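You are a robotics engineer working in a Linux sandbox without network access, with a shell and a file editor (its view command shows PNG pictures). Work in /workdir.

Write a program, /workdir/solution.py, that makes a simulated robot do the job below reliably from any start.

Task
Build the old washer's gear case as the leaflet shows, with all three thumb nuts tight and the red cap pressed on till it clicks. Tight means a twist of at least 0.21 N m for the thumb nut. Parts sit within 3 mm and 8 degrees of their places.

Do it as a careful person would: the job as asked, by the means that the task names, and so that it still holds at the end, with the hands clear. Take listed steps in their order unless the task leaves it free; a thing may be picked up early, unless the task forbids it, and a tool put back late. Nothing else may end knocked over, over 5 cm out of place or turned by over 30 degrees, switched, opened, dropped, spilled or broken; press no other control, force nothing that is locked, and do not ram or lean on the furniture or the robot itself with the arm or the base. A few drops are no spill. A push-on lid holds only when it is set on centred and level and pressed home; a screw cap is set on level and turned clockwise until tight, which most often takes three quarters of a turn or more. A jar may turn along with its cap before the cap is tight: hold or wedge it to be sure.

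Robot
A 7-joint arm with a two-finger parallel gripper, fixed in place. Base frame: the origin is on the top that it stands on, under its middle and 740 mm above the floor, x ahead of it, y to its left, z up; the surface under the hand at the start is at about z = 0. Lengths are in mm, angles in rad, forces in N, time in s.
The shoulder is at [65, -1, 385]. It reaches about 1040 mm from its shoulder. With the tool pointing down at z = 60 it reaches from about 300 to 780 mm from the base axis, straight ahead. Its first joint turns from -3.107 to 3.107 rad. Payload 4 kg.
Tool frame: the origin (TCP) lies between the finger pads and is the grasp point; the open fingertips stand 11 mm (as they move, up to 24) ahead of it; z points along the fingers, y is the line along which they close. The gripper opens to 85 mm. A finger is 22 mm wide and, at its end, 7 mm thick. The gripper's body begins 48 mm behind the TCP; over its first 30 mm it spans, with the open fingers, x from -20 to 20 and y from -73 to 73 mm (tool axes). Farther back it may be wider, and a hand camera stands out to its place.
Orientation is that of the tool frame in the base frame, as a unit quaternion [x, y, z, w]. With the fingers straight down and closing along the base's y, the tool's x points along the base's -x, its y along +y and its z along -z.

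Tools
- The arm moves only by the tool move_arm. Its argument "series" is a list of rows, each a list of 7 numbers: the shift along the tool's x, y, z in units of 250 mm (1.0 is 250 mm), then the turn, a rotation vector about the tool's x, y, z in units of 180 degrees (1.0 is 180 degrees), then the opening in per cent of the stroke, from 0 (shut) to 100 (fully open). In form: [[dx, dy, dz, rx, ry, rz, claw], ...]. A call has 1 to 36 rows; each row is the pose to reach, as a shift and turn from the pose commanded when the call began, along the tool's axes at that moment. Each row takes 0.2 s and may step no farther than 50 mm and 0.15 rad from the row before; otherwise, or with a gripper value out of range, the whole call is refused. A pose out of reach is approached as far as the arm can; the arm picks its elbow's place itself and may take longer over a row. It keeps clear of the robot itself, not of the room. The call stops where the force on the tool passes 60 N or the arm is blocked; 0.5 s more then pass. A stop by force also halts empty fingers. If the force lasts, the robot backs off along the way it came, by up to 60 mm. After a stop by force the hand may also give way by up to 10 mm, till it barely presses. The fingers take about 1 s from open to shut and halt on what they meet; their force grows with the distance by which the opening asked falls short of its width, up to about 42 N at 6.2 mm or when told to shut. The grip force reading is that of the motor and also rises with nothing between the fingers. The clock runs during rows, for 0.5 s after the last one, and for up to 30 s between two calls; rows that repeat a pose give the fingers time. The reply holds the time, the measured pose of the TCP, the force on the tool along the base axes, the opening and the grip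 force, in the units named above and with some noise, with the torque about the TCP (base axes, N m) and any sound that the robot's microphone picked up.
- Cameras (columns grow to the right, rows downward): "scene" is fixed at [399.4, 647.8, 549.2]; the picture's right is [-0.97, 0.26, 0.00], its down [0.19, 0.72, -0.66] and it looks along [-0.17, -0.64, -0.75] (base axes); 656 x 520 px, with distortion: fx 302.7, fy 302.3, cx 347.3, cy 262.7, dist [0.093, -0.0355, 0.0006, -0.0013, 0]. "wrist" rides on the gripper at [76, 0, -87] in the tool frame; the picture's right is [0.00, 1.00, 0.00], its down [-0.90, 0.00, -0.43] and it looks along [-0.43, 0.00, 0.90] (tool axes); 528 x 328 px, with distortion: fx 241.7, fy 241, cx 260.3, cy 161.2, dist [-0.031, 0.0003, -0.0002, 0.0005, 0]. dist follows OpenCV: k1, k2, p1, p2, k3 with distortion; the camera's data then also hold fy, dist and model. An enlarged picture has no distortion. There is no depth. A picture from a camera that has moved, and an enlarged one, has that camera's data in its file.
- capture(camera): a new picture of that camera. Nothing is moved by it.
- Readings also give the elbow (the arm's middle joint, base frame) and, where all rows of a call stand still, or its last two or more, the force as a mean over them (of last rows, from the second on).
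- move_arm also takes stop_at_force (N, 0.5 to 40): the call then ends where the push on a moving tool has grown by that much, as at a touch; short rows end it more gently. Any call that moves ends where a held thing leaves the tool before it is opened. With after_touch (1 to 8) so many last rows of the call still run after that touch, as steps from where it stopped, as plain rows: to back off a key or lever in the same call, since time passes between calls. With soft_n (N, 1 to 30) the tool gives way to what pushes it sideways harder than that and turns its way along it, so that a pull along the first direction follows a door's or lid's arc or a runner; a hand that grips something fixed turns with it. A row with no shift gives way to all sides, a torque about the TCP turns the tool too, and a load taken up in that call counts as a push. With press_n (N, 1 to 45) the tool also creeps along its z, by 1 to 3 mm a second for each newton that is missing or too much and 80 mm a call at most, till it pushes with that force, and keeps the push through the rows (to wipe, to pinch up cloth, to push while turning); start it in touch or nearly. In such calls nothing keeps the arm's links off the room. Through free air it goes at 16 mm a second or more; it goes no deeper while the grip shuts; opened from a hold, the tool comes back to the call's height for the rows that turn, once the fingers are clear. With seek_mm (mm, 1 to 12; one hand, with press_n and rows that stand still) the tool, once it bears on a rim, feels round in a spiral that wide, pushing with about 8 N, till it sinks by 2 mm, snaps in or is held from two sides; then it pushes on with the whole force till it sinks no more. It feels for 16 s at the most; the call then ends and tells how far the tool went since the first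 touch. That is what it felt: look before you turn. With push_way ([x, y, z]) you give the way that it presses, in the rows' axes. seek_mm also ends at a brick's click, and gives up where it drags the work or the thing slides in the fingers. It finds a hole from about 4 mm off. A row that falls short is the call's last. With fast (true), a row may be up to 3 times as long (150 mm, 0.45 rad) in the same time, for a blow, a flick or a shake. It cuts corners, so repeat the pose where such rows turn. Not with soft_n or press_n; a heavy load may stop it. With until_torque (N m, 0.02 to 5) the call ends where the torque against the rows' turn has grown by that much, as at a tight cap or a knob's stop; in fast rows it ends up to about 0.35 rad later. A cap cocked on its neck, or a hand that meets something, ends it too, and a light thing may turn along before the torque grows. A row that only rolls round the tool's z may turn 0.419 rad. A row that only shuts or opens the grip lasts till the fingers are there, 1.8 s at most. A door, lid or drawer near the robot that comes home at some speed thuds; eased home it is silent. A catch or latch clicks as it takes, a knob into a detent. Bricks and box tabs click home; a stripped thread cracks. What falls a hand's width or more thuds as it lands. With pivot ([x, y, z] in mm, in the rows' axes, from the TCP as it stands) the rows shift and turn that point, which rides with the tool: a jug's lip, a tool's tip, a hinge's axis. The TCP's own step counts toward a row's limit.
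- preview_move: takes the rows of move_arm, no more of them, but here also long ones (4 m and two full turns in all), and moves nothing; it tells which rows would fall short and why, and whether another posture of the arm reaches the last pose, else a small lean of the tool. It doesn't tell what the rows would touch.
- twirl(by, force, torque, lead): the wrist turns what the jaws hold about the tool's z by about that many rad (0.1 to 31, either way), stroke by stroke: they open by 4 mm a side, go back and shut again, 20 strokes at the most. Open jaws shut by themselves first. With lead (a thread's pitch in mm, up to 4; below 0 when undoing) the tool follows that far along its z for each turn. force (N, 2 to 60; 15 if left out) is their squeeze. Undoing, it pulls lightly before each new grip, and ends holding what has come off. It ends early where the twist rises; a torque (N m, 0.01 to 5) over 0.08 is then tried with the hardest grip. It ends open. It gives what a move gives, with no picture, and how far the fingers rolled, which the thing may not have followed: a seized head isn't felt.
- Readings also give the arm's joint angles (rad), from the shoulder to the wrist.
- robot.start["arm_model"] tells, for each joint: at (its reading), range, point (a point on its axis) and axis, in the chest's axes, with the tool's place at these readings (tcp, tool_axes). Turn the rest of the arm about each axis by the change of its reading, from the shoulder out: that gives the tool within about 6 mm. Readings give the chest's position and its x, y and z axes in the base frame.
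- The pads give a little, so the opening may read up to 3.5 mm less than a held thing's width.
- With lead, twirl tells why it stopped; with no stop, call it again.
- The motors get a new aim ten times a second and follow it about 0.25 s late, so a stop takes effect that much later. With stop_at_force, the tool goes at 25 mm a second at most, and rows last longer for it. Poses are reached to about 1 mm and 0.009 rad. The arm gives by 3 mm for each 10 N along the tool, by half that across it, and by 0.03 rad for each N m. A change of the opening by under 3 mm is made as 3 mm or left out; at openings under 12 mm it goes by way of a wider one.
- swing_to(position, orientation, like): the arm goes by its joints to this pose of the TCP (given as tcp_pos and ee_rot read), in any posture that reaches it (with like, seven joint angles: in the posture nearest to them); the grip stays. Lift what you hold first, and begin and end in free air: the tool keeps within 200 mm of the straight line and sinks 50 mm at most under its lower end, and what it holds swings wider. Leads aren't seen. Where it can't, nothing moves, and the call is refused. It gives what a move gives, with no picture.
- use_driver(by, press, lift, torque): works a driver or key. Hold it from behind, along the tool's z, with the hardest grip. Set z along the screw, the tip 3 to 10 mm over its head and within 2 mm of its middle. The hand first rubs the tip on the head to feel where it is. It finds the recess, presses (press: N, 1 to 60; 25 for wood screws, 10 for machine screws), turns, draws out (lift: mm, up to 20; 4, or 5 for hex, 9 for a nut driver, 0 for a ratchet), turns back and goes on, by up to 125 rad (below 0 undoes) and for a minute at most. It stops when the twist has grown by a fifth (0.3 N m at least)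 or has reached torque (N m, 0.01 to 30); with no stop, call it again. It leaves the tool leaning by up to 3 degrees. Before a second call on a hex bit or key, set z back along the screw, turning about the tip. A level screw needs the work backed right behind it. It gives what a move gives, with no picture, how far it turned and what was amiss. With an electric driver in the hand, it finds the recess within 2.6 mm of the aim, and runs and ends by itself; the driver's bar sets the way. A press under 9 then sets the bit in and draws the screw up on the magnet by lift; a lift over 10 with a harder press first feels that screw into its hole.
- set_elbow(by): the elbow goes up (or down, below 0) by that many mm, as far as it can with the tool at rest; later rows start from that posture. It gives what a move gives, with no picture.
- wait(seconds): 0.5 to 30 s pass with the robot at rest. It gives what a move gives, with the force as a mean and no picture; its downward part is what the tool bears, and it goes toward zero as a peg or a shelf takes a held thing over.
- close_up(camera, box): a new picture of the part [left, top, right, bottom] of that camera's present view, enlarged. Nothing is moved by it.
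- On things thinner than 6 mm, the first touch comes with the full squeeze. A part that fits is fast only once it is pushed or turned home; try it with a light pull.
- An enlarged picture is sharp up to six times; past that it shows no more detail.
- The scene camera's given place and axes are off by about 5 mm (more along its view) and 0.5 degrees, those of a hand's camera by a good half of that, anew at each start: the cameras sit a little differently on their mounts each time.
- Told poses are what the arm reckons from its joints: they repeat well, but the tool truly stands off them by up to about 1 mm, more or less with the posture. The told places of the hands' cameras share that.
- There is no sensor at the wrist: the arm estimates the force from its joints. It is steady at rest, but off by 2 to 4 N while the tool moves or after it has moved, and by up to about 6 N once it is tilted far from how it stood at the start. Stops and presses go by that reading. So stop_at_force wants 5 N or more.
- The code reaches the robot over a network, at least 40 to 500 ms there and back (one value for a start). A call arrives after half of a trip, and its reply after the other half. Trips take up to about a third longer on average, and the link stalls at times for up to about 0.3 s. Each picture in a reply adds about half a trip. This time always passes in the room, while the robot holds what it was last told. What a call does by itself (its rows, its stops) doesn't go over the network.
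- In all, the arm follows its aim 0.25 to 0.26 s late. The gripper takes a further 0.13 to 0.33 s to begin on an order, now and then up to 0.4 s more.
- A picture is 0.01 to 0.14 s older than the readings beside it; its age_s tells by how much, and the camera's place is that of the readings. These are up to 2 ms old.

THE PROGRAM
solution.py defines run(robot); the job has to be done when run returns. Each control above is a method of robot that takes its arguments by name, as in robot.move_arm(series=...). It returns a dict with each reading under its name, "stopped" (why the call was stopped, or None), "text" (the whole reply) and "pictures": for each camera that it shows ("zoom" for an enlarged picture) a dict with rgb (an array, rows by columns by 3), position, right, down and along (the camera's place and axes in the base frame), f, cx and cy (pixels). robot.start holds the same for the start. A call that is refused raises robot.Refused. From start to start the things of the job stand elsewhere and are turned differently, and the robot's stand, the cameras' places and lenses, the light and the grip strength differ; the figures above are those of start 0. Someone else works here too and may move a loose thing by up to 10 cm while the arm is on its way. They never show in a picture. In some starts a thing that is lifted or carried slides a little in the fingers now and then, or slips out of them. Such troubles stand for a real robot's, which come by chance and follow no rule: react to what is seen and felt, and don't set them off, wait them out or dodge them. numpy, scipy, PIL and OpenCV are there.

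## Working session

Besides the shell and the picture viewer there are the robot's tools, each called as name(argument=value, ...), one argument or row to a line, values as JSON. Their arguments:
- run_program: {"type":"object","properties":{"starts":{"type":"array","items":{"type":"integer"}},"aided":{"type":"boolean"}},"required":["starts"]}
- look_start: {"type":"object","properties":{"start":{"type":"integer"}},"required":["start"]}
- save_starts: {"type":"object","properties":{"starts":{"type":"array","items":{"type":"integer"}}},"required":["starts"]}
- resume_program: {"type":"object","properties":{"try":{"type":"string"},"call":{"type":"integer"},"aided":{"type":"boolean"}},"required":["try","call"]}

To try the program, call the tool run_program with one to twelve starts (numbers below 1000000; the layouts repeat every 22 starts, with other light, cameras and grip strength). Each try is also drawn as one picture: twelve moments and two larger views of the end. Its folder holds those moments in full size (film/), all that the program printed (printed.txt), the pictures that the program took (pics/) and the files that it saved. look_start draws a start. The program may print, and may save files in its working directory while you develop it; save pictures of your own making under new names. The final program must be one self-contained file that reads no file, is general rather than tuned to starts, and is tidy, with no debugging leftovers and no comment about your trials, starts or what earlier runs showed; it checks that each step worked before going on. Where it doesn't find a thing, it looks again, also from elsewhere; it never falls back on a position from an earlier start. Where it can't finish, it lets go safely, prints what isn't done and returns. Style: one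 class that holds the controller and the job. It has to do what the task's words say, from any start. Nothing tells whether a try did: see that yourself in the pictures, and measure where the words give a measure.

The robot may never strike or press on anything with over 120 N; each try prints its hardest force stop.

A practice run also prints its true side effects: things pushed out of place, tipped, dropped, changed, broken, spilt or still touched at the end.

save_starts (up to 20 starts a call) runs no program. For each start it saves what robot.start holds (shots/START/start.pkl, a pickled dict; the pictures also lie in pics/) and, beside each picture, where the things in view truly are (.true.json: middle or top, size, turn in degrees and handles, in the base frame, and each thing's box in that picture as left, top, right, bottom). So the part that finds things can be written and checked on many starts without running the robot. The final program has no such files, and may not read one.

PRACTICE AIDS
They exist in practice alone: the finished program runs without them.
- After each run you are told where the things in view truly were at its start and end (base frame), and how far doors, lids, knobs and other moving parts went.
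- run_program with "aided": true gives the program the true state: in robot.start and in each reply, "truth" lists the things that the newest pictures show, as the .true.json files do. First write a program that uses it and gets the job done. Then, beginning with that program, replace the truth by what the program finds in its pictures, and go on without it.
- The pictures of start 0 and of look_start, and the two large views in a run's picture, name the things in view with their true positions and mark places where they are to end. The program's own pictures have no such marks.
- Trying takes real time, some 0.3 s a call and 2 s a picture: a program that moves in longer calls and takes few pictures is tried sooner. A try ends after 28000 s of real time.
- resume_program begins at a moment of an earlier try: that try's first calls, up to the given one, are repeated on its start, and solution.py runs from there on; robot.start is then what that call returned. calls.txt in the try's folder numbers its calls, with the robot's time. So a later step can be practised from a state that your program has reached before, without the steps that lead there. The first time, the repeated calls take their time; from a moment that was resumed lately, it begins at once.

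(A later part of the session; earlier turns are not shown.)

View /tmp/sc0.png

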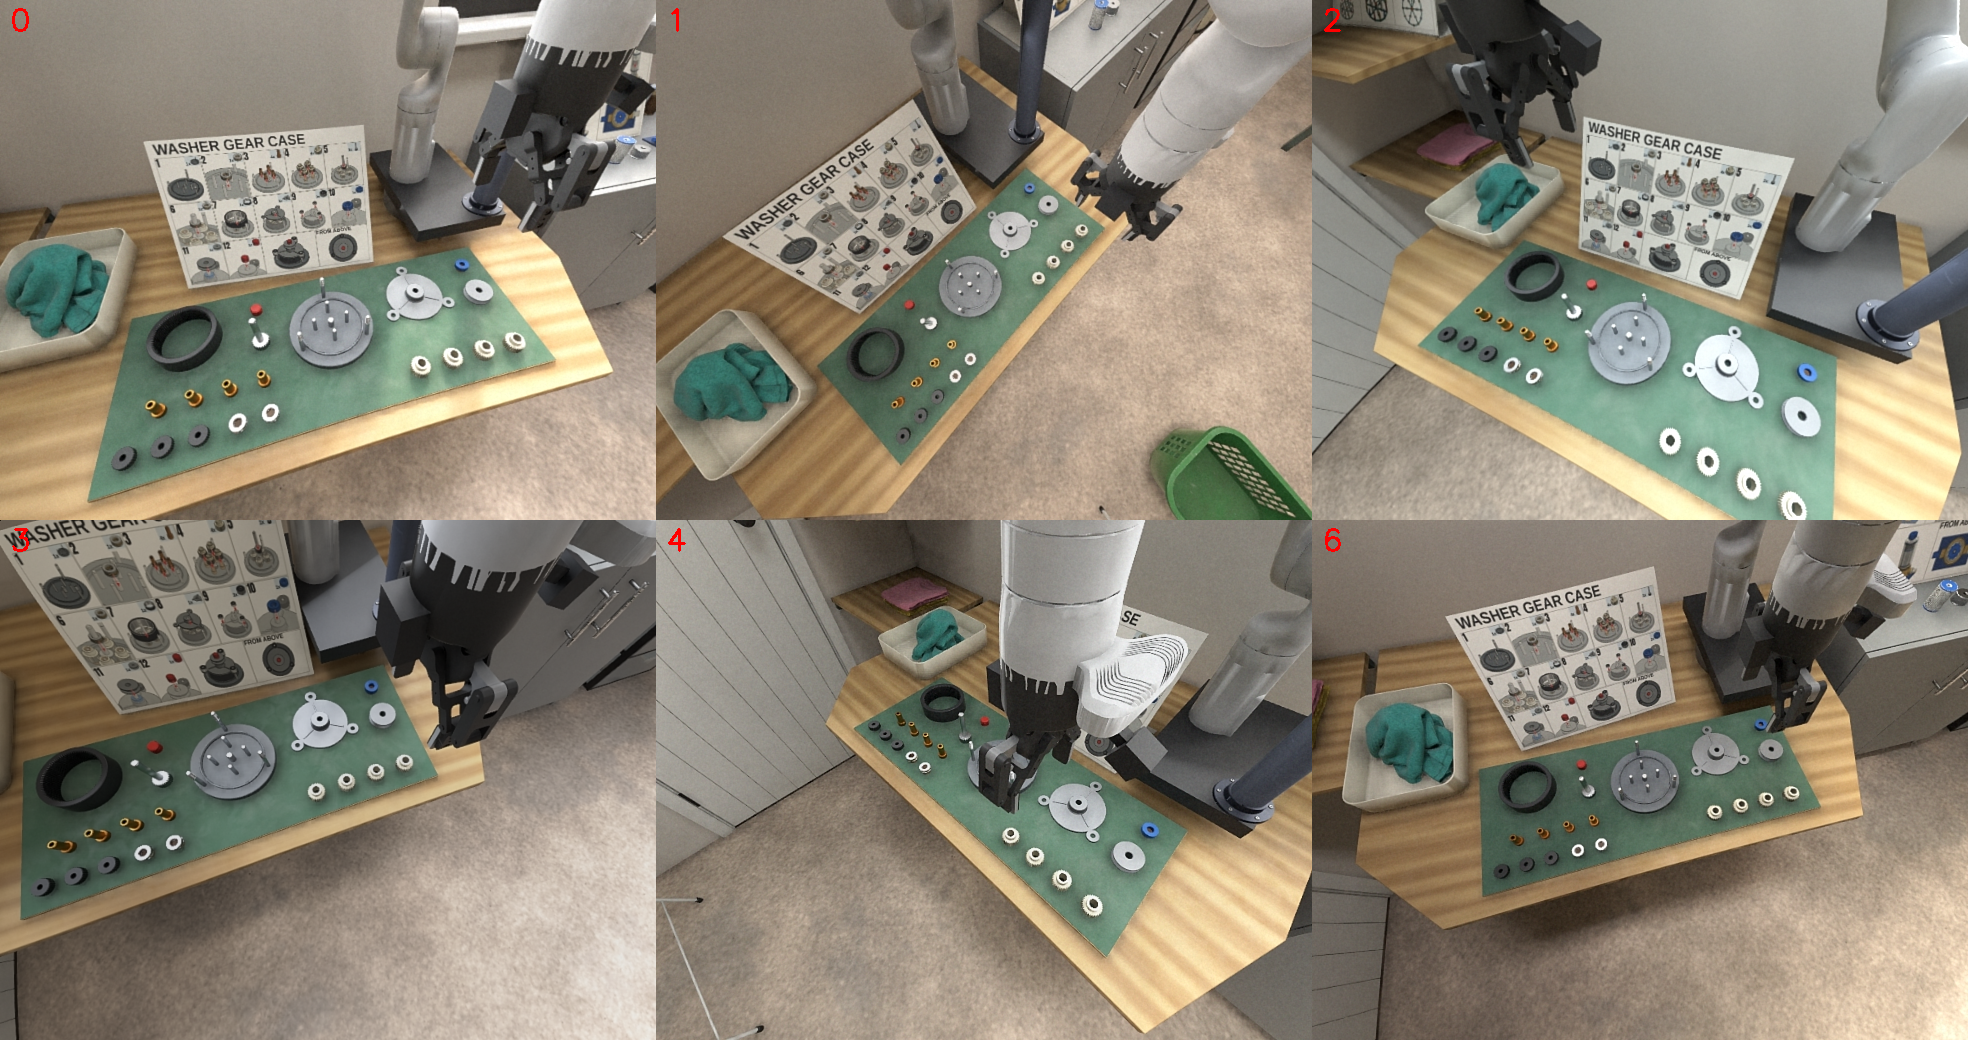

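View /tmp/sc1.png

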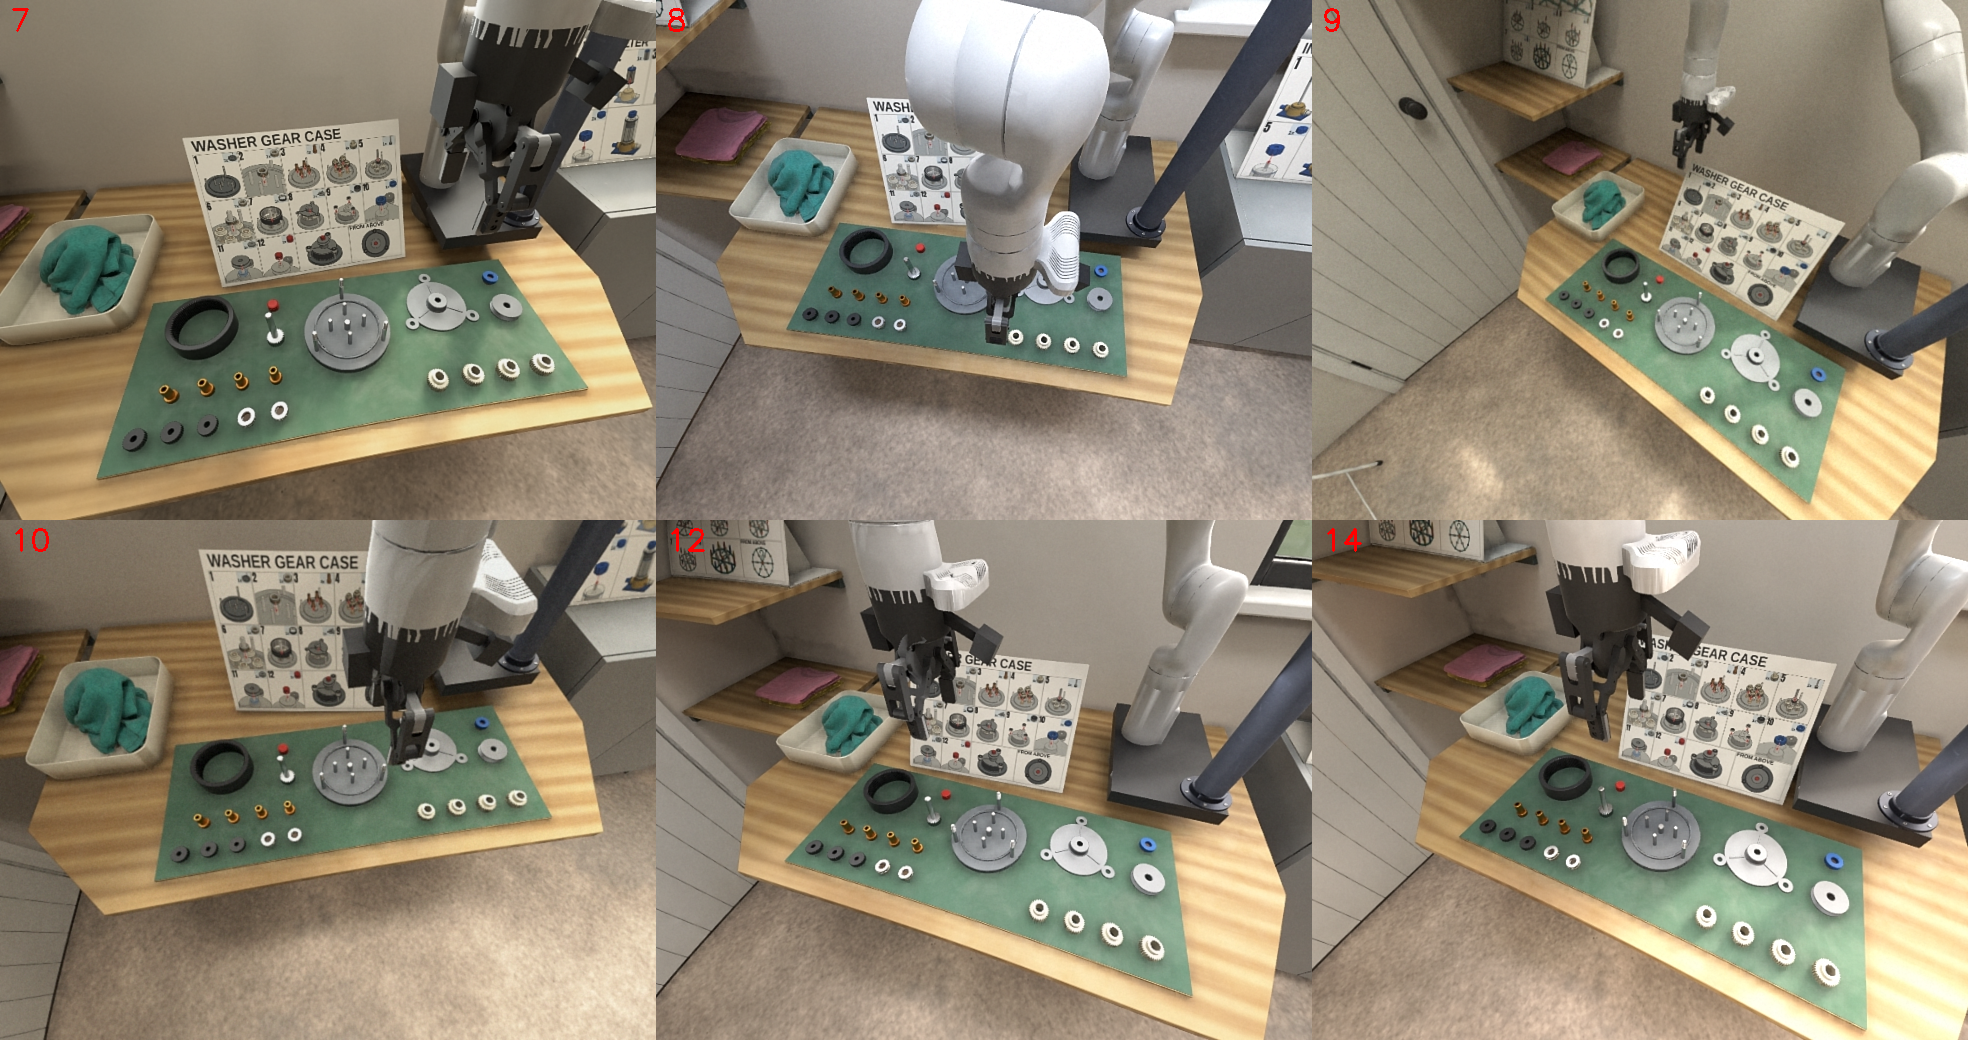

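View /tmp/sc2.png

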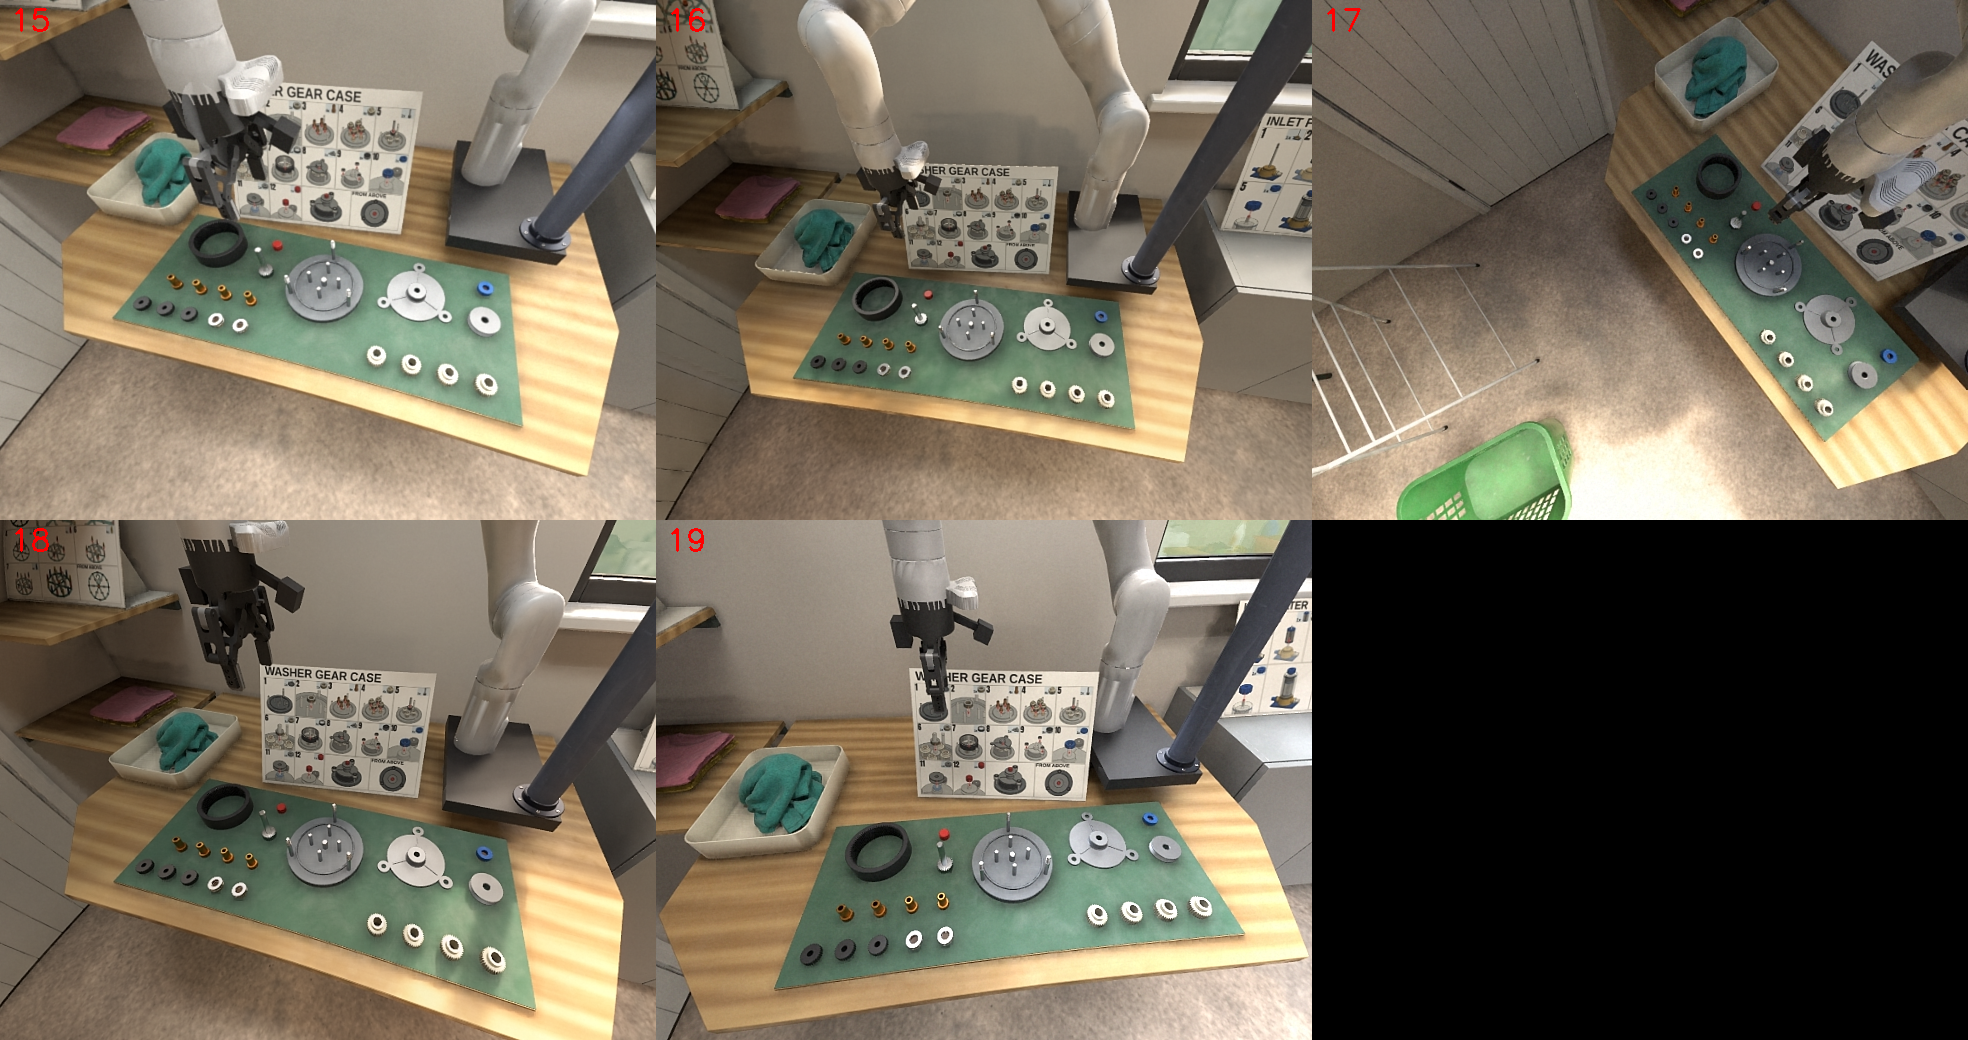

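```bash
cd /workdir; cat > /tmp/m2.py <<'E'
import pickle,glob,json,cv2,numpy as np
ss=sorted(int(d.split('/')[1]) for d in glob.glob('shots/*') if glob.glob(d+'/start.pkl'))
sz={}
for s in ss:
    T={}
    for c in ('scene','wrist'):
        for t in json.load(open(f'shots/{s}/pics/000_{c}.true.json'))['things']:
            T[(t['name'],tuple(t['centre']))]=t
            sz.setdefault(t['name'],set()).add((tuple(t['size']),tuple(t.get('foot_top_z',()))))
    print(s,' '.join(f"{k[0].split()[0][:3]+k[0].split()[-1][:2]}({k[1][0]:.0f},{k[1][1]:.0f};{t['yaw']:.0f})" for k,t in sorted(T.items())))
for k,v in sz.items(): print(k,v)
E
python3 /tmp/m2.py; cat runs/002_start0/calls.txt
```

```text
0 belpu(28,345;-180) flabu(485,415;-180) flabu(540,415;-180) flabu(595,415;-180) flabu(650,415;-180) geaco(160,303;180) plage(29,465;-180) plage(91,465;-180) plage(153,465;-180) plage(215,465;-180) ringe(615,298;-180) shase(25,270;-180) sunsh(485,340;-180) thrbe(478,472;-180) thrbe(528,472;-180) thunu(585,472;-180)
1 belpu(28,345;-180) flabu(485,415;-180) flabu(540,415;-180) flabu(595,415;-180) flabu(650,415;-180) geaco(160,303;180) plage(29,465;-180) plage(91,465;-180) plage(153,465;-180) plage(215,465;-180) ringe(615,298;-180) shase(25,270;-180) sunsh(485,340;-180) thrbe(478,472;-180) thrbe(528,472;-180) thunu(585,472;-180)
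2 belpu(28,345;-180) flabu(485,415;-180) flabu(540,415;-180) flabu(595,415;-180) flabu(650,415;-180) geaco(160,303;180) plage(29,465;-180) plage(91,465;-180) plage(153,465;-180) plage(215,465;-180) ringe(615,298;-180) shase(25,270;-180) sunsh(485,340;-180) thrbe(478,472;-180) thrbe(528,472;-180) thunu(585,472;-180)
3 belpu(28,345;-180) flabu(485,415;-180) flabu(540,415;-180) flabu(595,415;-180) flabu(650,415;-180) geaco(160,303;180) plage(29,465;-180) plage(91,465;-180) plage(153,465;-180) plage(215,465;-180) ringe(615,298;-180) shase(25,270;-180) sunsh(485,340;-180) thrbe(478,472;-180) thrbe(528,472;-180) thunu(585,472;-180)
4 belpu(28,345;-180) flabu(485,415;-180) flabu(540,415;-180) flabu(595,415;-180) flabu(650,415;-180) geaco(160,303;180) plage(29,465;-180) plage(91,465;-180) plage(153,465;-180) plage(215,465;-180) ringe(615,298;-180) shase(25,270;-180) sunsh(485,340;-180) thrbe(478,472;-180) thrbe(528,472;-180) thunu(585,472;-180)
6 belpu(28,345;-180) flabu(485,415;-180) flabu(540,415;-180) flabu(595,415;-180) flabu(650,415;-180) geaco(160,303;180) plage(29,465;-180) plage(91,465;-180) plage(153,465;-180) plage(215,465;-180) ringe(615,298;-180) shase(25,270;-180) sunsh(485,340;-180) thrbe(478,472;-180) thrbe(528,472;-180) thunu(585,472;-180)
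7 belpu(28,345;-180) flabu(485,415;-180) flabu(540,415;-180) flabu(595,415;-180) flabu(650,415;-180) geaco(160,303;180) plage(29,465;-180) plage(91,465;-180) plage(153,465;-180) plage(215,465;-180) ringe(615,298;-180) shase(25,270;-180) sunsh(485,340;-180) thrbe(478,472;-180) thrbe(528,472;-180) thunu(585,472;-180)
8 belpu(28,345;-180) flabu(485,415;-180) flabu(540,415;-180) flabu(595,415;-180) flabu(650,415;-180) geaco(160,303;180) plage(29,465;-180) plage(91,465;-180) plage(153,465;-180) plage(215,465;-180) ringe(615,298;-180) shase(25,270;-180) sunsh(485,340;-180) thrbe(478,472;-180) thrbe(528,472;-180) thunu(585,472;-180)
9 belpu(28,345;-180) flabu(485,415;-180) flabu(540,415;-180) flabu(595,415;-180) flabu(650,415;-180) geaco(160,303;180) plage(29,465;-180) plage(91,465;-180) plage(153,465;-180) plage(215,465;-180) ringe(615,298;-180) shase(25,270;-180) sunsh(485,340;-180) thrbe(478,472;-180) thrbe(528,472;-180) thunu(585,472;-180)
10 belpu(28,345;-180) flabu(485,415;-180) flabu(540,415;-180) flabu(595,415;-180) flabu(650,415;-180) geaco(160,303;180) plage(29,465;-180) plage(91,465;-180) plage(153,465;-180) plage(215,465;-180) ringe(615,298;-180) shase(25,270;-180) sunsh(485,340;-180) thrbe(478,472;-180) thrbe(528,472;-180) thunu(585,472;-180)
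12 belpu(28,345;-180) flabu(485,415;-180) flabu(540,415;-180) flabu(595,415;-180) flabu(650,415;-180) geaco(160,303;180) plage(29,465;-180) plage(91,465;-180) plage(153,465;-180) plage(215,465;-180) ringe(615,298;-180) shase(25,270;-180) sunsh(485,340;-180) thrbe(478,472;-180) thrbe(528,472;-180) thunu(585,472;-180)
14 belpu(28,345;-180) flabu(485,415;-180) flabu(540,415;-180) flabu(595,415;-180) flabu(650,415;-180) geaco(160,303;180) plage(29,465;-180) plage(91,465;-180) plage(153,465;-180) plage(215,465;-180) ringe(615,298;-180) shase(25,270;-180) sunsh(485,340;-180) thrbe(478,472;-180) thrbe(528,472;-180) thunu(585,472;-180)
15 belpu(28,345;-180) flabu(485,415;-180) flabu(540,415;-180) flabu(595,415;-180) flabu(650,415;-180) geaco(160,303;180) plage(29,465;-180) plage(91,465;-180) plage(153,465;-180) plage(215,465;-180) ringe(615,298;-180) shase(25,270;-180) sunsh(485,340;-180) thrbe(478,472;-180) thrbe(528,472;-180) thunu(585,472;-180)
16 belpu(28,345;-180) flabu(485,415;-180) flabu(540,415;-180) flabu(595,415;-180) flabu(650,415;-180) geaco(160,303;180) plage(29,465;-180) plage(91,465;-180) plage(153,465;-180) plage(215,465;-180) ringe(615,298;-180) shase(25,270;-180) sunsh(485,340;-180) thrbe(478,472;-180) thrbe(528,472;-180) thunu(585,472;-180)
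17 belpu(28,345;-180) flabu(485,415;-180) flabu(540,415;-180) flabu(595,415;-180) flabu(650,415;-180) geaco(160,303;180) plage(29,465;-180) plage(91,465;-180) plage(153,465;-180) plage(215,465;-180) ringe(615,298;-180) shase(25,270;-180) sunsh(485,340;-180) thrbe(478,472;-180) thrbe(528,472;-180) thunu(585,472;-180)
18 belpu(28,345;-180) flabu(485,415;-180) flabu(540,415;-180) flabu(595,415;-180) flabu(650,415;-180) geaco(160,303;180) plage(29,465;-180) plage(91,465;-180) plage(153,465;-180) plage(215,465;-180) ringe(615,298;-180) shase(25,270;-180) sunsh(485,340;-180) thrbe(478,472;-180) thrbe(528,472;-180) thunu(585,472;-180)
19 belpu(28,345;-180) flabu(485,415;-180) flabu(540,415;-180) flabu(595,415;-180) flabu(650,415;-180) geaco(160,303;180) plage(29,465;-180) plage(91,465;-180) plage(153,465;-180) plage(215,465;-180) ringe(615,298;-180) shase(25,270;-180) sunsh(485,340;-180) thrbe(478,472;-180) thrbe(528,472;-180) thunu(585,472;-180)
thrust bearing {((26.0, 26.0, 10.0), (15.0, 25.0))}
flanged bush {((20.0, 20.0, 36.0), (8.0, 44.0))}
planet gear {((32.0, 32.0, 26.0), (8.0, 34.0))}
sun gear shaft {((29.0, 29.0, 85.0), (8.0, 93.0))}
ring gear {((116.0, 116.0, 38.0), (8.0, 46.0))}
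gear case cover {((149.0, 144.0, 21.0), (8.0, 29.0))}
shaft seal {((30.0, 30.0, 10.0), (15.0, 25.0))}
belt pulley {((56.0, 56.0, 16.0), (8.0, 24.0))}
thumb nut {((28.0, 28.0, 16.0), (8.0, 24.0))}
1 0.2 s close_up
2 0.6 s close_up
3 1.1 s close_up
4 1.5 s close_up
5 1.9 s close_up
6 2.4 s close_up
```

View /workdir/runs/002_start0/film.png

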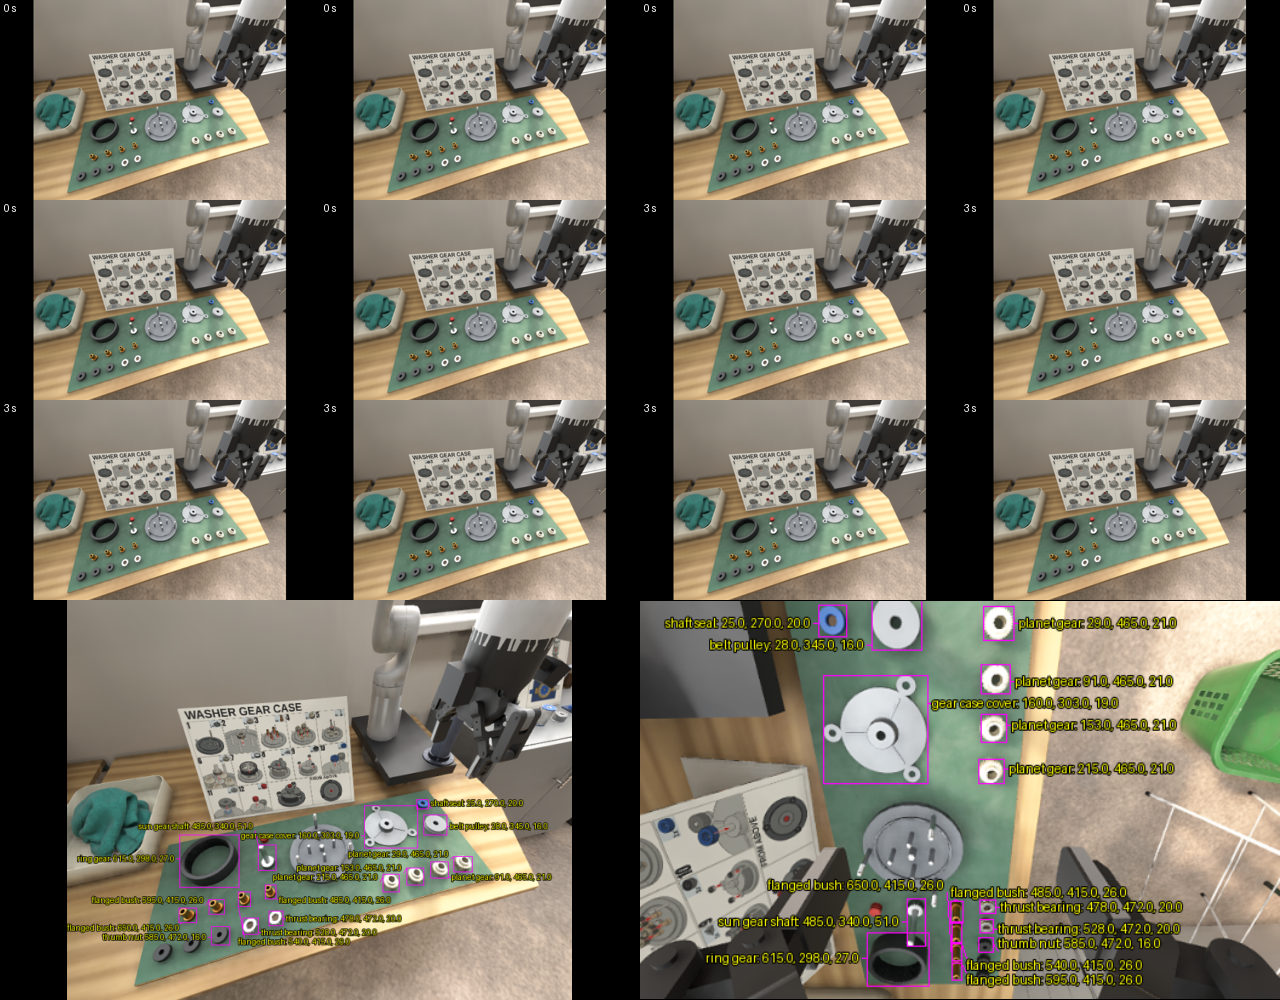

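```bash
mkdir -p /workdir/dev; cd /workdir; cat > dev/base.py <<'E'
import numpy as np, time, pickle, os
from scipy.spatial.transform import Rotation as Rot
def down(yaw):
    """yaw: direction of the tool's x (camera side) in the base frame"""
    c,s=np.cos(yaw),np.sin(yaw)
    return np.array([[c,s,0],[s,-c,0],[0,0,-1.]])
class Arm:
    def __init__(s,robot):
        s.robot=robot; s.take(robot.start); s.claw=100 if s.r['finger_gap']>80 else s.r['finger_gap']/.85; s.log=[]
    def take(s,r):
        s.r=r
        if 'tcp_pos' in r:
            s.p=np.array(r['tcp_pos']); s.R=Rot.from_quat(r['ee_rot']).as_matrix()
        return r
    def go(s,p=None,R=None,claw=None,step=45,rest=0,say=True,**kw):
        p=s.p if p is None else np.array(p,float); R=s.R if R is None else R
        if claw is not None: s.claw=claw
        d=s.R.T@(p-s.p); w=Rot.from_matrix(s.R.T@R).as_rotvec()
        n=int(max(1,np.ceil(np.linalg.norm(d)/step),np.ceil(np.linalg.norm(w)/.14)))
        rows=[[*(d*k/n/250),*(w*k/n/np.pi),s.claw] for k in range(1,n+1)]
        rows+=[rows[-1]]*rest
        t=time.time()
        r=s.take(s.robot.move_arm(series=[[float(v) for v in q] for q in rows],**kw))
        if say: print('go',np.round(p,1),'err',np.round(s.p-p,1),np.round(Rot.from_matrix(s.R@R.T).as_rotvec(),3),'F',r['force'],'gap',r['finger_gap'],r['finger_force'],'j7',r['joint angles'][6],r['stopped'],'t',r['t'],'real %.1f'%(time.time()-t),list(r['pictures']))
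        return r
    def snap(s,box=None,cam='wrist'):
        t=time.time()
        r=s.robot.capture(camera=cam) if box is None else s.robot.close_up(camera=cam,box=[int(b) for b in box])
        print('snap',box,'real %.1f'%(time.time()-t),[k for k in r if k!='pictures'] if not s.log else '')
        s.log.append(1)
        return list(r['pictures'].values())[0]
E
cat > solution.py <<'E'
import sys,os
sys.path.insert(0,'/workdir/dev')
from base import *
def run(robot):
    print(os.getcwd())
    a=Arm(robot)
    r=a.go([343,340,200],down(np.pi))
    print(r['text'])
    a.go([343,340,130],down(np.pi))
    a.go([343,340,130],down(np.pi))
    a.go([343,340,130],down(np.pi))
    for yaw in (np.pi,np.pi/2,0):
        a.go([343,340,130],down(yaw)); a.go([343,340,130],down(yaw))
        a.snap(); a.snap([140,30,380,270])
    a.go([343,340,130],down(np.pi/2))
    for xy,z in (((478,472),70),((485,415),90),((585,472),70),((485,340),150),((485,275),90),((615,298),130),((215,465),90),((160,303),130),((25,290),90)):
        a.go([a.p[0],a.p[1],160],down(np.pi/2),say=False)
        a.go([*xy,160],down(np.pi/2))
        a.go([*xy,z],down(np.pi/2))
        a.snap([200,110,330,230] if z<100 else [140,50,380,250])
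E
```

```text
(no output)
```

run_program(
  starts=[0],
)

```text
start 0: the program ran to its end; ended at 65 s after 53 calls; force stops 0; side effects: none; picture: runs/003_start0/film.png
truly, at the start (base frame, mm): thrust bearing middle [478.0, 472.0, 20.0], turned -180.0 degrees; thrust bearing middle [528.0, 472.0, 20.0], turned -180.0 degrees; flanged bush middle [485.0, 415.0, 26.0], turned -180.0 degrees; planet gear middle [215.0, 465.0, 21.0], turned -180.0 degrees; flanged bush middle [540.0, 415.0, 26.0], turned -180.0 degrees; planet gear middle [153.0, 465.0, 21.0], turned -180.0 degrees; flanged bush middle [595.0, 415.0, 26.0], turned -180.0 degrees; planet gear middle [91.0, 465.0, 21.0], turned -180.0 degrees; flanged bush middle [650.0, 415.0, 26.0], turned -180.0 degrees; planet gear middle [29.0, 465.0, 21.0], turned -180.0 degrees; sun gear shaft middle [485.0, 340.0, 51.0], turned -180.0 degrees; ring gear middle [615.0, 298.0, 27.0], turned -180.0 degrees; gear case cover middle [160.0, 303.0, 19.0], turned 180.0 degrees; shaft seal middle [25.0, 270.0, 20.0], turned -180.0 degrees; belt pulley middle [28.0, 345.0, 16.0], turned -180.0 degrees; thumb nut middle [585.0, 472.0, 16.0], turned -180.0 degrees
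truly, at the end (base frame, mm): thrust bearing middle [478.0, 472.0, 20.0], turned -180.0 degrees; thrust bearing middle [528.0, 472.0, 20.0], turned -180.0 degrees; flanged bush middle [485.0, 415.0, 26.0], turned -180.0 degrees; planet gear middle [215.0, 465.0, 21.0], turned -180.0 degrees; flanged bush middle [540.0, 415.0, 26.0], turned -180.0 degrees; planet gear middle [153.0, 465.0, 21.0], turned -180.0 degrees; flanged bush middle [595.0, 415.0, 26.0], turned -180.0 degrees; planet gear middle [91.0, 465.0, 21.0], turned -180.0 degrees; flanged bush middle [650.0, 415.0, 26.0], turned -180.0 degrees; planet gear middle [29.0, 465.0, 21.0], turned -180.0 degrees; sun gear shaft middle [485.0, 340.0, 51.0], turned -180.0 degrees; ring gear middle [615.0, 298.0, 27.0], turned -180.0 degrees; gear case cover middle [160.0, 303.0, 19.0], turned 180.0 degrees; shaft seal middle [25.0, 270.0, 20.0], turned -180.0 degrees; belt pulley middle [28.0, 345.0, 16.0], turned -180.0 degrees; thumb nut middle [585.0, 472.0, 16.0], turned -180.0 degrees

go [478. 472.  70.] err [-0.5 -0.6  0.2] [ 0.001  0.001 -0.003] F [-0.2, 0.5, -0.3] gap 85.1 0.0 j7 0.983 None t 26.2 real 1.8 []
snap [200, 110, 330, 230] real 1.0 
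go [485. 415. 160.] err [1.  1.  1.8] [ 0.003 -0.    -0.003] F [-1.4, 1.4, 0.9] gap 85.1 0.0 j7 1.059 None t 29.1 real 2.4 []
go [485. 415.  90.] err [ 0.  -0.5 -0.2] [-0.006  0.     0.006] F [-0.3, 0.3, 2.5] gap 85.1 0.0 j7 1.094 None t 30.3 real 2.0 []
snap [200, 110, 330, 230] real 1.0 
go [585. 472. 160.] err [-1.3 -0.1 -0.9] [ 0.     0.003 -0.003] F [-1.3, -0.1, 0.8] gap 85.1 0.0 j7 0.955 None t 33.6 real 2.3 []
go [585. 472.  70.] err [1.3 0.  0.8] [-0.003  0.003  0.007] F [0.8, 0.2, 1.5] gap 85.1 0.2 j7 0.981 None t 35.0 real 2.7 []
snap [200, 110, 330, 230] real 1.0 
go [485. 340. 160.] err [-0.6  0.6  0.1] [ 0.003 -0.     0.   ] F [-0.9, 0.7, 1.7] gap 85.1 0.0 j7 1.206 None t 38.6 real 3.4 []
go [485. 340. 150.] err [-0.1 -0.6 -1.2] [ 0.001  0.001 -0.001] F [-0.1, 1.0, 1.5] gap 85.1 0.1 j7 1.21 None t 39.6 real 1.7 []
snap [140, 50, 380, 250] real 1.4 
go [485. 275. 160.] err [-0.6 -0.2  0.3] [0.001 0.001 0.007] F [-1.4, 0.7, -0.1] gap 85.1 0.0 j7 1.34 None t 42.2 real 2.1 []
go [485. 275.  90.] err [ 0.8 -0.3 -0.8] [-0.01   0.001 -0.003] F [-0.5, 0.4, 0.3] gap 85.1 0.0 j7 1.356 None t 43.6 real 2.5 []
snap [200, 110, 330, 230] real 1.1 
go [615. 298. 160.] err [ 0.3 -0.1 -0.3] [ 0.     0.003 -0.001] F [-0.7, -0.4, 1.4] gap 85.1 0.0 j7 1.309 None t 46.8 real 2.7 []
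go [615. 298. 130.] err [0.1 0.3 0.2] [ 0.001 -0.001 -0.001] F [-0.8, -0.4, 1.5] gap 85.1 0.0 j7 1.318 None t 47.9 real 1.9 []
snap [140, 50, 380, 250] real 1.1 
go [215. 465. 160.] err [ 1.6  1.8 -0.4] [-0.006 -0.006 -0.003] F [-0.7, 0.7, 0.3] gap 85.1 0.1 j7 0.686 None t 52.2 real 4.2 []
go [215. 465.  90.] err [-1.4 -0.5  0.1] [ 0.     0.006 -0.001] F [-0.2, 0.1, 0.5] gap 85.1 0.1 j7 0.738 None t 53.4 real 1.7 []
snap [200, 110, 330, 230] real 1.0 
go [160. 303. 160.] err [ 0.4 -0.8  0.1] [-0.001  0.001  0.007] F [-0.6, 0.8, 1.0] gap 85.1 0.0 j7 0.806 None t 57.1 real 2.5 []
go [160. 303. 130.] err [ 0.6 -0.5 -0.1] [-0.006  0.    -0.003] F [0.6, -1.1, 1.2] gap 85.1 0.1 j7 0.857 None t 58.2 real 1.4 []
snap [140, 50, 380, 250] real 1.7 
go [ 25. 290. 160.] err [-0.9 -0.1  0. ] [-0.004  0.001 -0.003] F [0.3, -0.2, 1.9] gap 85.1 0.0 j7 -0.394 None t 63.1 real 8.0 []
go [ 25. 290.  90.] err [0.3 0.  0.6] [0.    0.006 0.006] F [-0.4, 0.5, 0.3] gap 85.1 0.1 j7 -0.45 None t 64.3 real 3.1 []
snap [200, 110, 330, 230] real 1.4
```

```bash
cd /workdir; head -40 runs/003_start0/printed.txt; ls runs/003_start0/pics | grep png | tr '\n' ' '; cat > dev/mont.py <<'E'
import sys,cv2,numpy as np
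# usage: mont.py out cols width files...
out,cols,w=sys.argv[1],int(sys.argv[2]),int(sys.argv[3]); ims=[]
for f in sys.argv[4:]:
    im=cv2.imread(f); im=cv2.resize(im,(w,int(im.shape[0]*w/im.shape[1])),interpolation=cv2.INTER_AREA if w<im.shape[1] else cv2.INTER_CUBIC)
    cv2.putText(im,f.split('/')[-1][:-4],(4,16),0,.5,(0,0,255),1); ims.append(im)
h=max(i.shape[0] for i in ims); ims=[np.pad(i,((0,h-i.shape[0]),(0,0),(0,0))) for i in ims]
while len(ims)%cols: ims.append(ims[0]*0)
cv2.imwrite(out,np.vstack([np.hstack(ims[k:k+cols]) for k in range(0,len(ims),cols)]))
E
python3 dev/mont.py /tmp/a.png 3 528 $(ls runs/003_start0/pics/*.png | tail -n +3 | head -6);python3 dev/mont.py /tmp/b.png 3 528 $(ls runs/003_start0/pics/*.png | tail -n 9)
```

```text
/workdir/runs/003_start0
go [343. 340. 200.] err [ 0.2  0.4 -0.1] [ 0.     0.004 -0.004] F [0.2, 0.2, 1.5] gap 85.1 0.1 j7 2.231 None t 2.0 real 4.9 []
t: 2.0
tcp_pos: [343.2, 340.4, 199.9]
ee_rot: [0.002, 1.0, 0.0, -0.002]
force: [0.2, 0.2, 1.5]
ft_torque: [-0.26, -0.16, -0.03]
finger_gap: 85.1
finger_force: 0.1
joint angles: [0.836, 0.574, -0.052, 1.813, 0.038, 0.756, 2.231]
elbow: [217.0, 166.0, 738.1]
joints allow a turn about the tool's z of: [6.283, -1.745]
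chest position: [-0.0, 0.1, 385.0]
chest axes: [[1.0, -0.0001, 0.0], [0.0001, 1.0, 0.0], [0.0, 0.0, 1.0]]
go [343. 340. 130.] err [-0.1 -0.3 -0.6] [ 0.002 -0.     0.006] F [0.7, -0.1, 0.9] gap 85.1 0.0 j7 2.248 None t 3.3 real 3.4 []
go [343. 340. 130.] err [0.3 0.5 0.9] [-0.    -0.01  -0.004] F [-0.7, 0.0, 1.1] gap 85.1 0.0 j7 2.231 None t 4.3 real 2.7 []
go [343. 340. 130.] err [ 0.4 -0.3 -0.2] [0.    0.006 0.008] F [-1.6, 0.2, 1.0] gap 85.1 0.0 j7 2.25 None t 5.4 real 2.5 []
go [343. 340. 130.] err [ 0.  -0.1 -0.2] [-0.004 -0.004 -0.002] F [0.1, -0.3, 0.2] gap 85.1 0.0 j7 2.232 None t 6.5 real 2.8 []
go [343. 340. 130.] err [0.  0.  0.9] [ 0.     0.006 -0.002] F [-1.9, 0.4, 1.3] gap 85.1 0.1 j7 2.241 None t 7.5 real 1.7 []
snap None real 1.3 ['stopped', 'text', 'taken']
snap [140, 30, 380, 270] real 1.9 
go [343. 340. 130.] err [-0.1  0.  -0.5] [ 0.006 -0.    -0.006] F [-1.2, -0.4, 1.8] gap 85.1 0.1 j7 1.093 None t 11.5 real 7.7 []
go [343. 340. 130.] err [-0.4 -0.1 -0.3] [-0.004  0.001  0.007] F [-1.1, -0.4, 1.1] gap 85.1 0.1 j7 1.093 None t 12.6 real 2.8 []
snap None real 1.2 
snap [140, 30, 380, 270] real 1.9 
go [343. 340. 130.] err [ 0.   0.1 -0.3] [ 0.     0.    -0.002] F [0.0, -0.9, 0.1] gap 85.1 0.2 j7 -0.129 None t 16.6 real 6.6 []
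go [343. 340. 130.] err [0.3 0.5 0.5] [ 0.    -0.002  0.002] F [-0.5, -0.3, 1.2] gap 85.1 0.1 j7 -0.127 None t 17.6 real 1.8 []
snap None real 1.1 
snap [140, 30, 380, 270] real 1.3 
go [343. 340. 130.] err [ 0.2 -0.1  0. ] [ 0.003 -0.003 -0.001] F [-1.2, 1.2, 1.0] gap 85.1 0.0 j7 1.096 None t 21.7 real 4.5 []
go [478. 472. 160.] err [-0.5  0.4 -1.4] [-0.001  0.001  0.006] F [1.5, 0.5, 0.7] gap 85.1 0.1 j7 0.97 None t 24.9 real 3.1 []
go [478. 472.  70.] err [-0.5 -0.6  0.2] [ 0.001  0.001 -0.003] F [-0.2, 0.5, -0.3] gap 85.1 0.0 j7 0.983 None t 26.2 real 1.8 []
snap [200, 110, 330, 230] real 1.0 
go [485. 415. 160.] err [1.  1.  1.8] [ 0.003 -0.    -0.003] F [-1.4, 1.4, 0.9] gap 85.1 0.0 j7 1.059 None t 29.1 real 2.4 []
go [485. 415.  90.] err [ 0.  -0.5 -0.2] [-0.006  0.     0.006] F [-0.3, 0.3, 2.5] gap 85.1 0.0 j7 1.094 None t 30.3 real 2.0 []
snap [200, 110, 330, 230] real 1.0 
go [585. 472. 160.] err [-1.3 -0.1 -0.9] [ 0.     0.003 -0.003] F [-1.3, -0.1, 0.8] gap 85.1 0.0 j7 0.955 None t 33.6 real 2.3 []
go [585. 472.  70.] err [1.3 0.  0.8] [-0.003  0.003  0.007] F [0.8, 0.2, 1.5] gap 85.1 0.2 j7 0.981 None t 35.0 real 2.7 []
snap [200, 110, 330, 230] real 1.0 
go [485. 340. 160.] err [-0.6  0.6  0.1] [ 0.003 -0.     0.   ] F [-0.9, 0.7, 1.7] gap 85.1 0.0 j7 1.206 None t 38.6 real 3.4 []
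000_scene.png 000_wrist.png 008_wrist.png 009_zoom.png 013_wrist.png 014_zoom.png 018_wrist.png 019_zoom.png 025_zoom.png 030_zoom.png 035_zoom.png 040_zoom.png 044_zoom.png 049_zoom.png 054_zoom.png 059_zoom.png 064_zoom.png 
```

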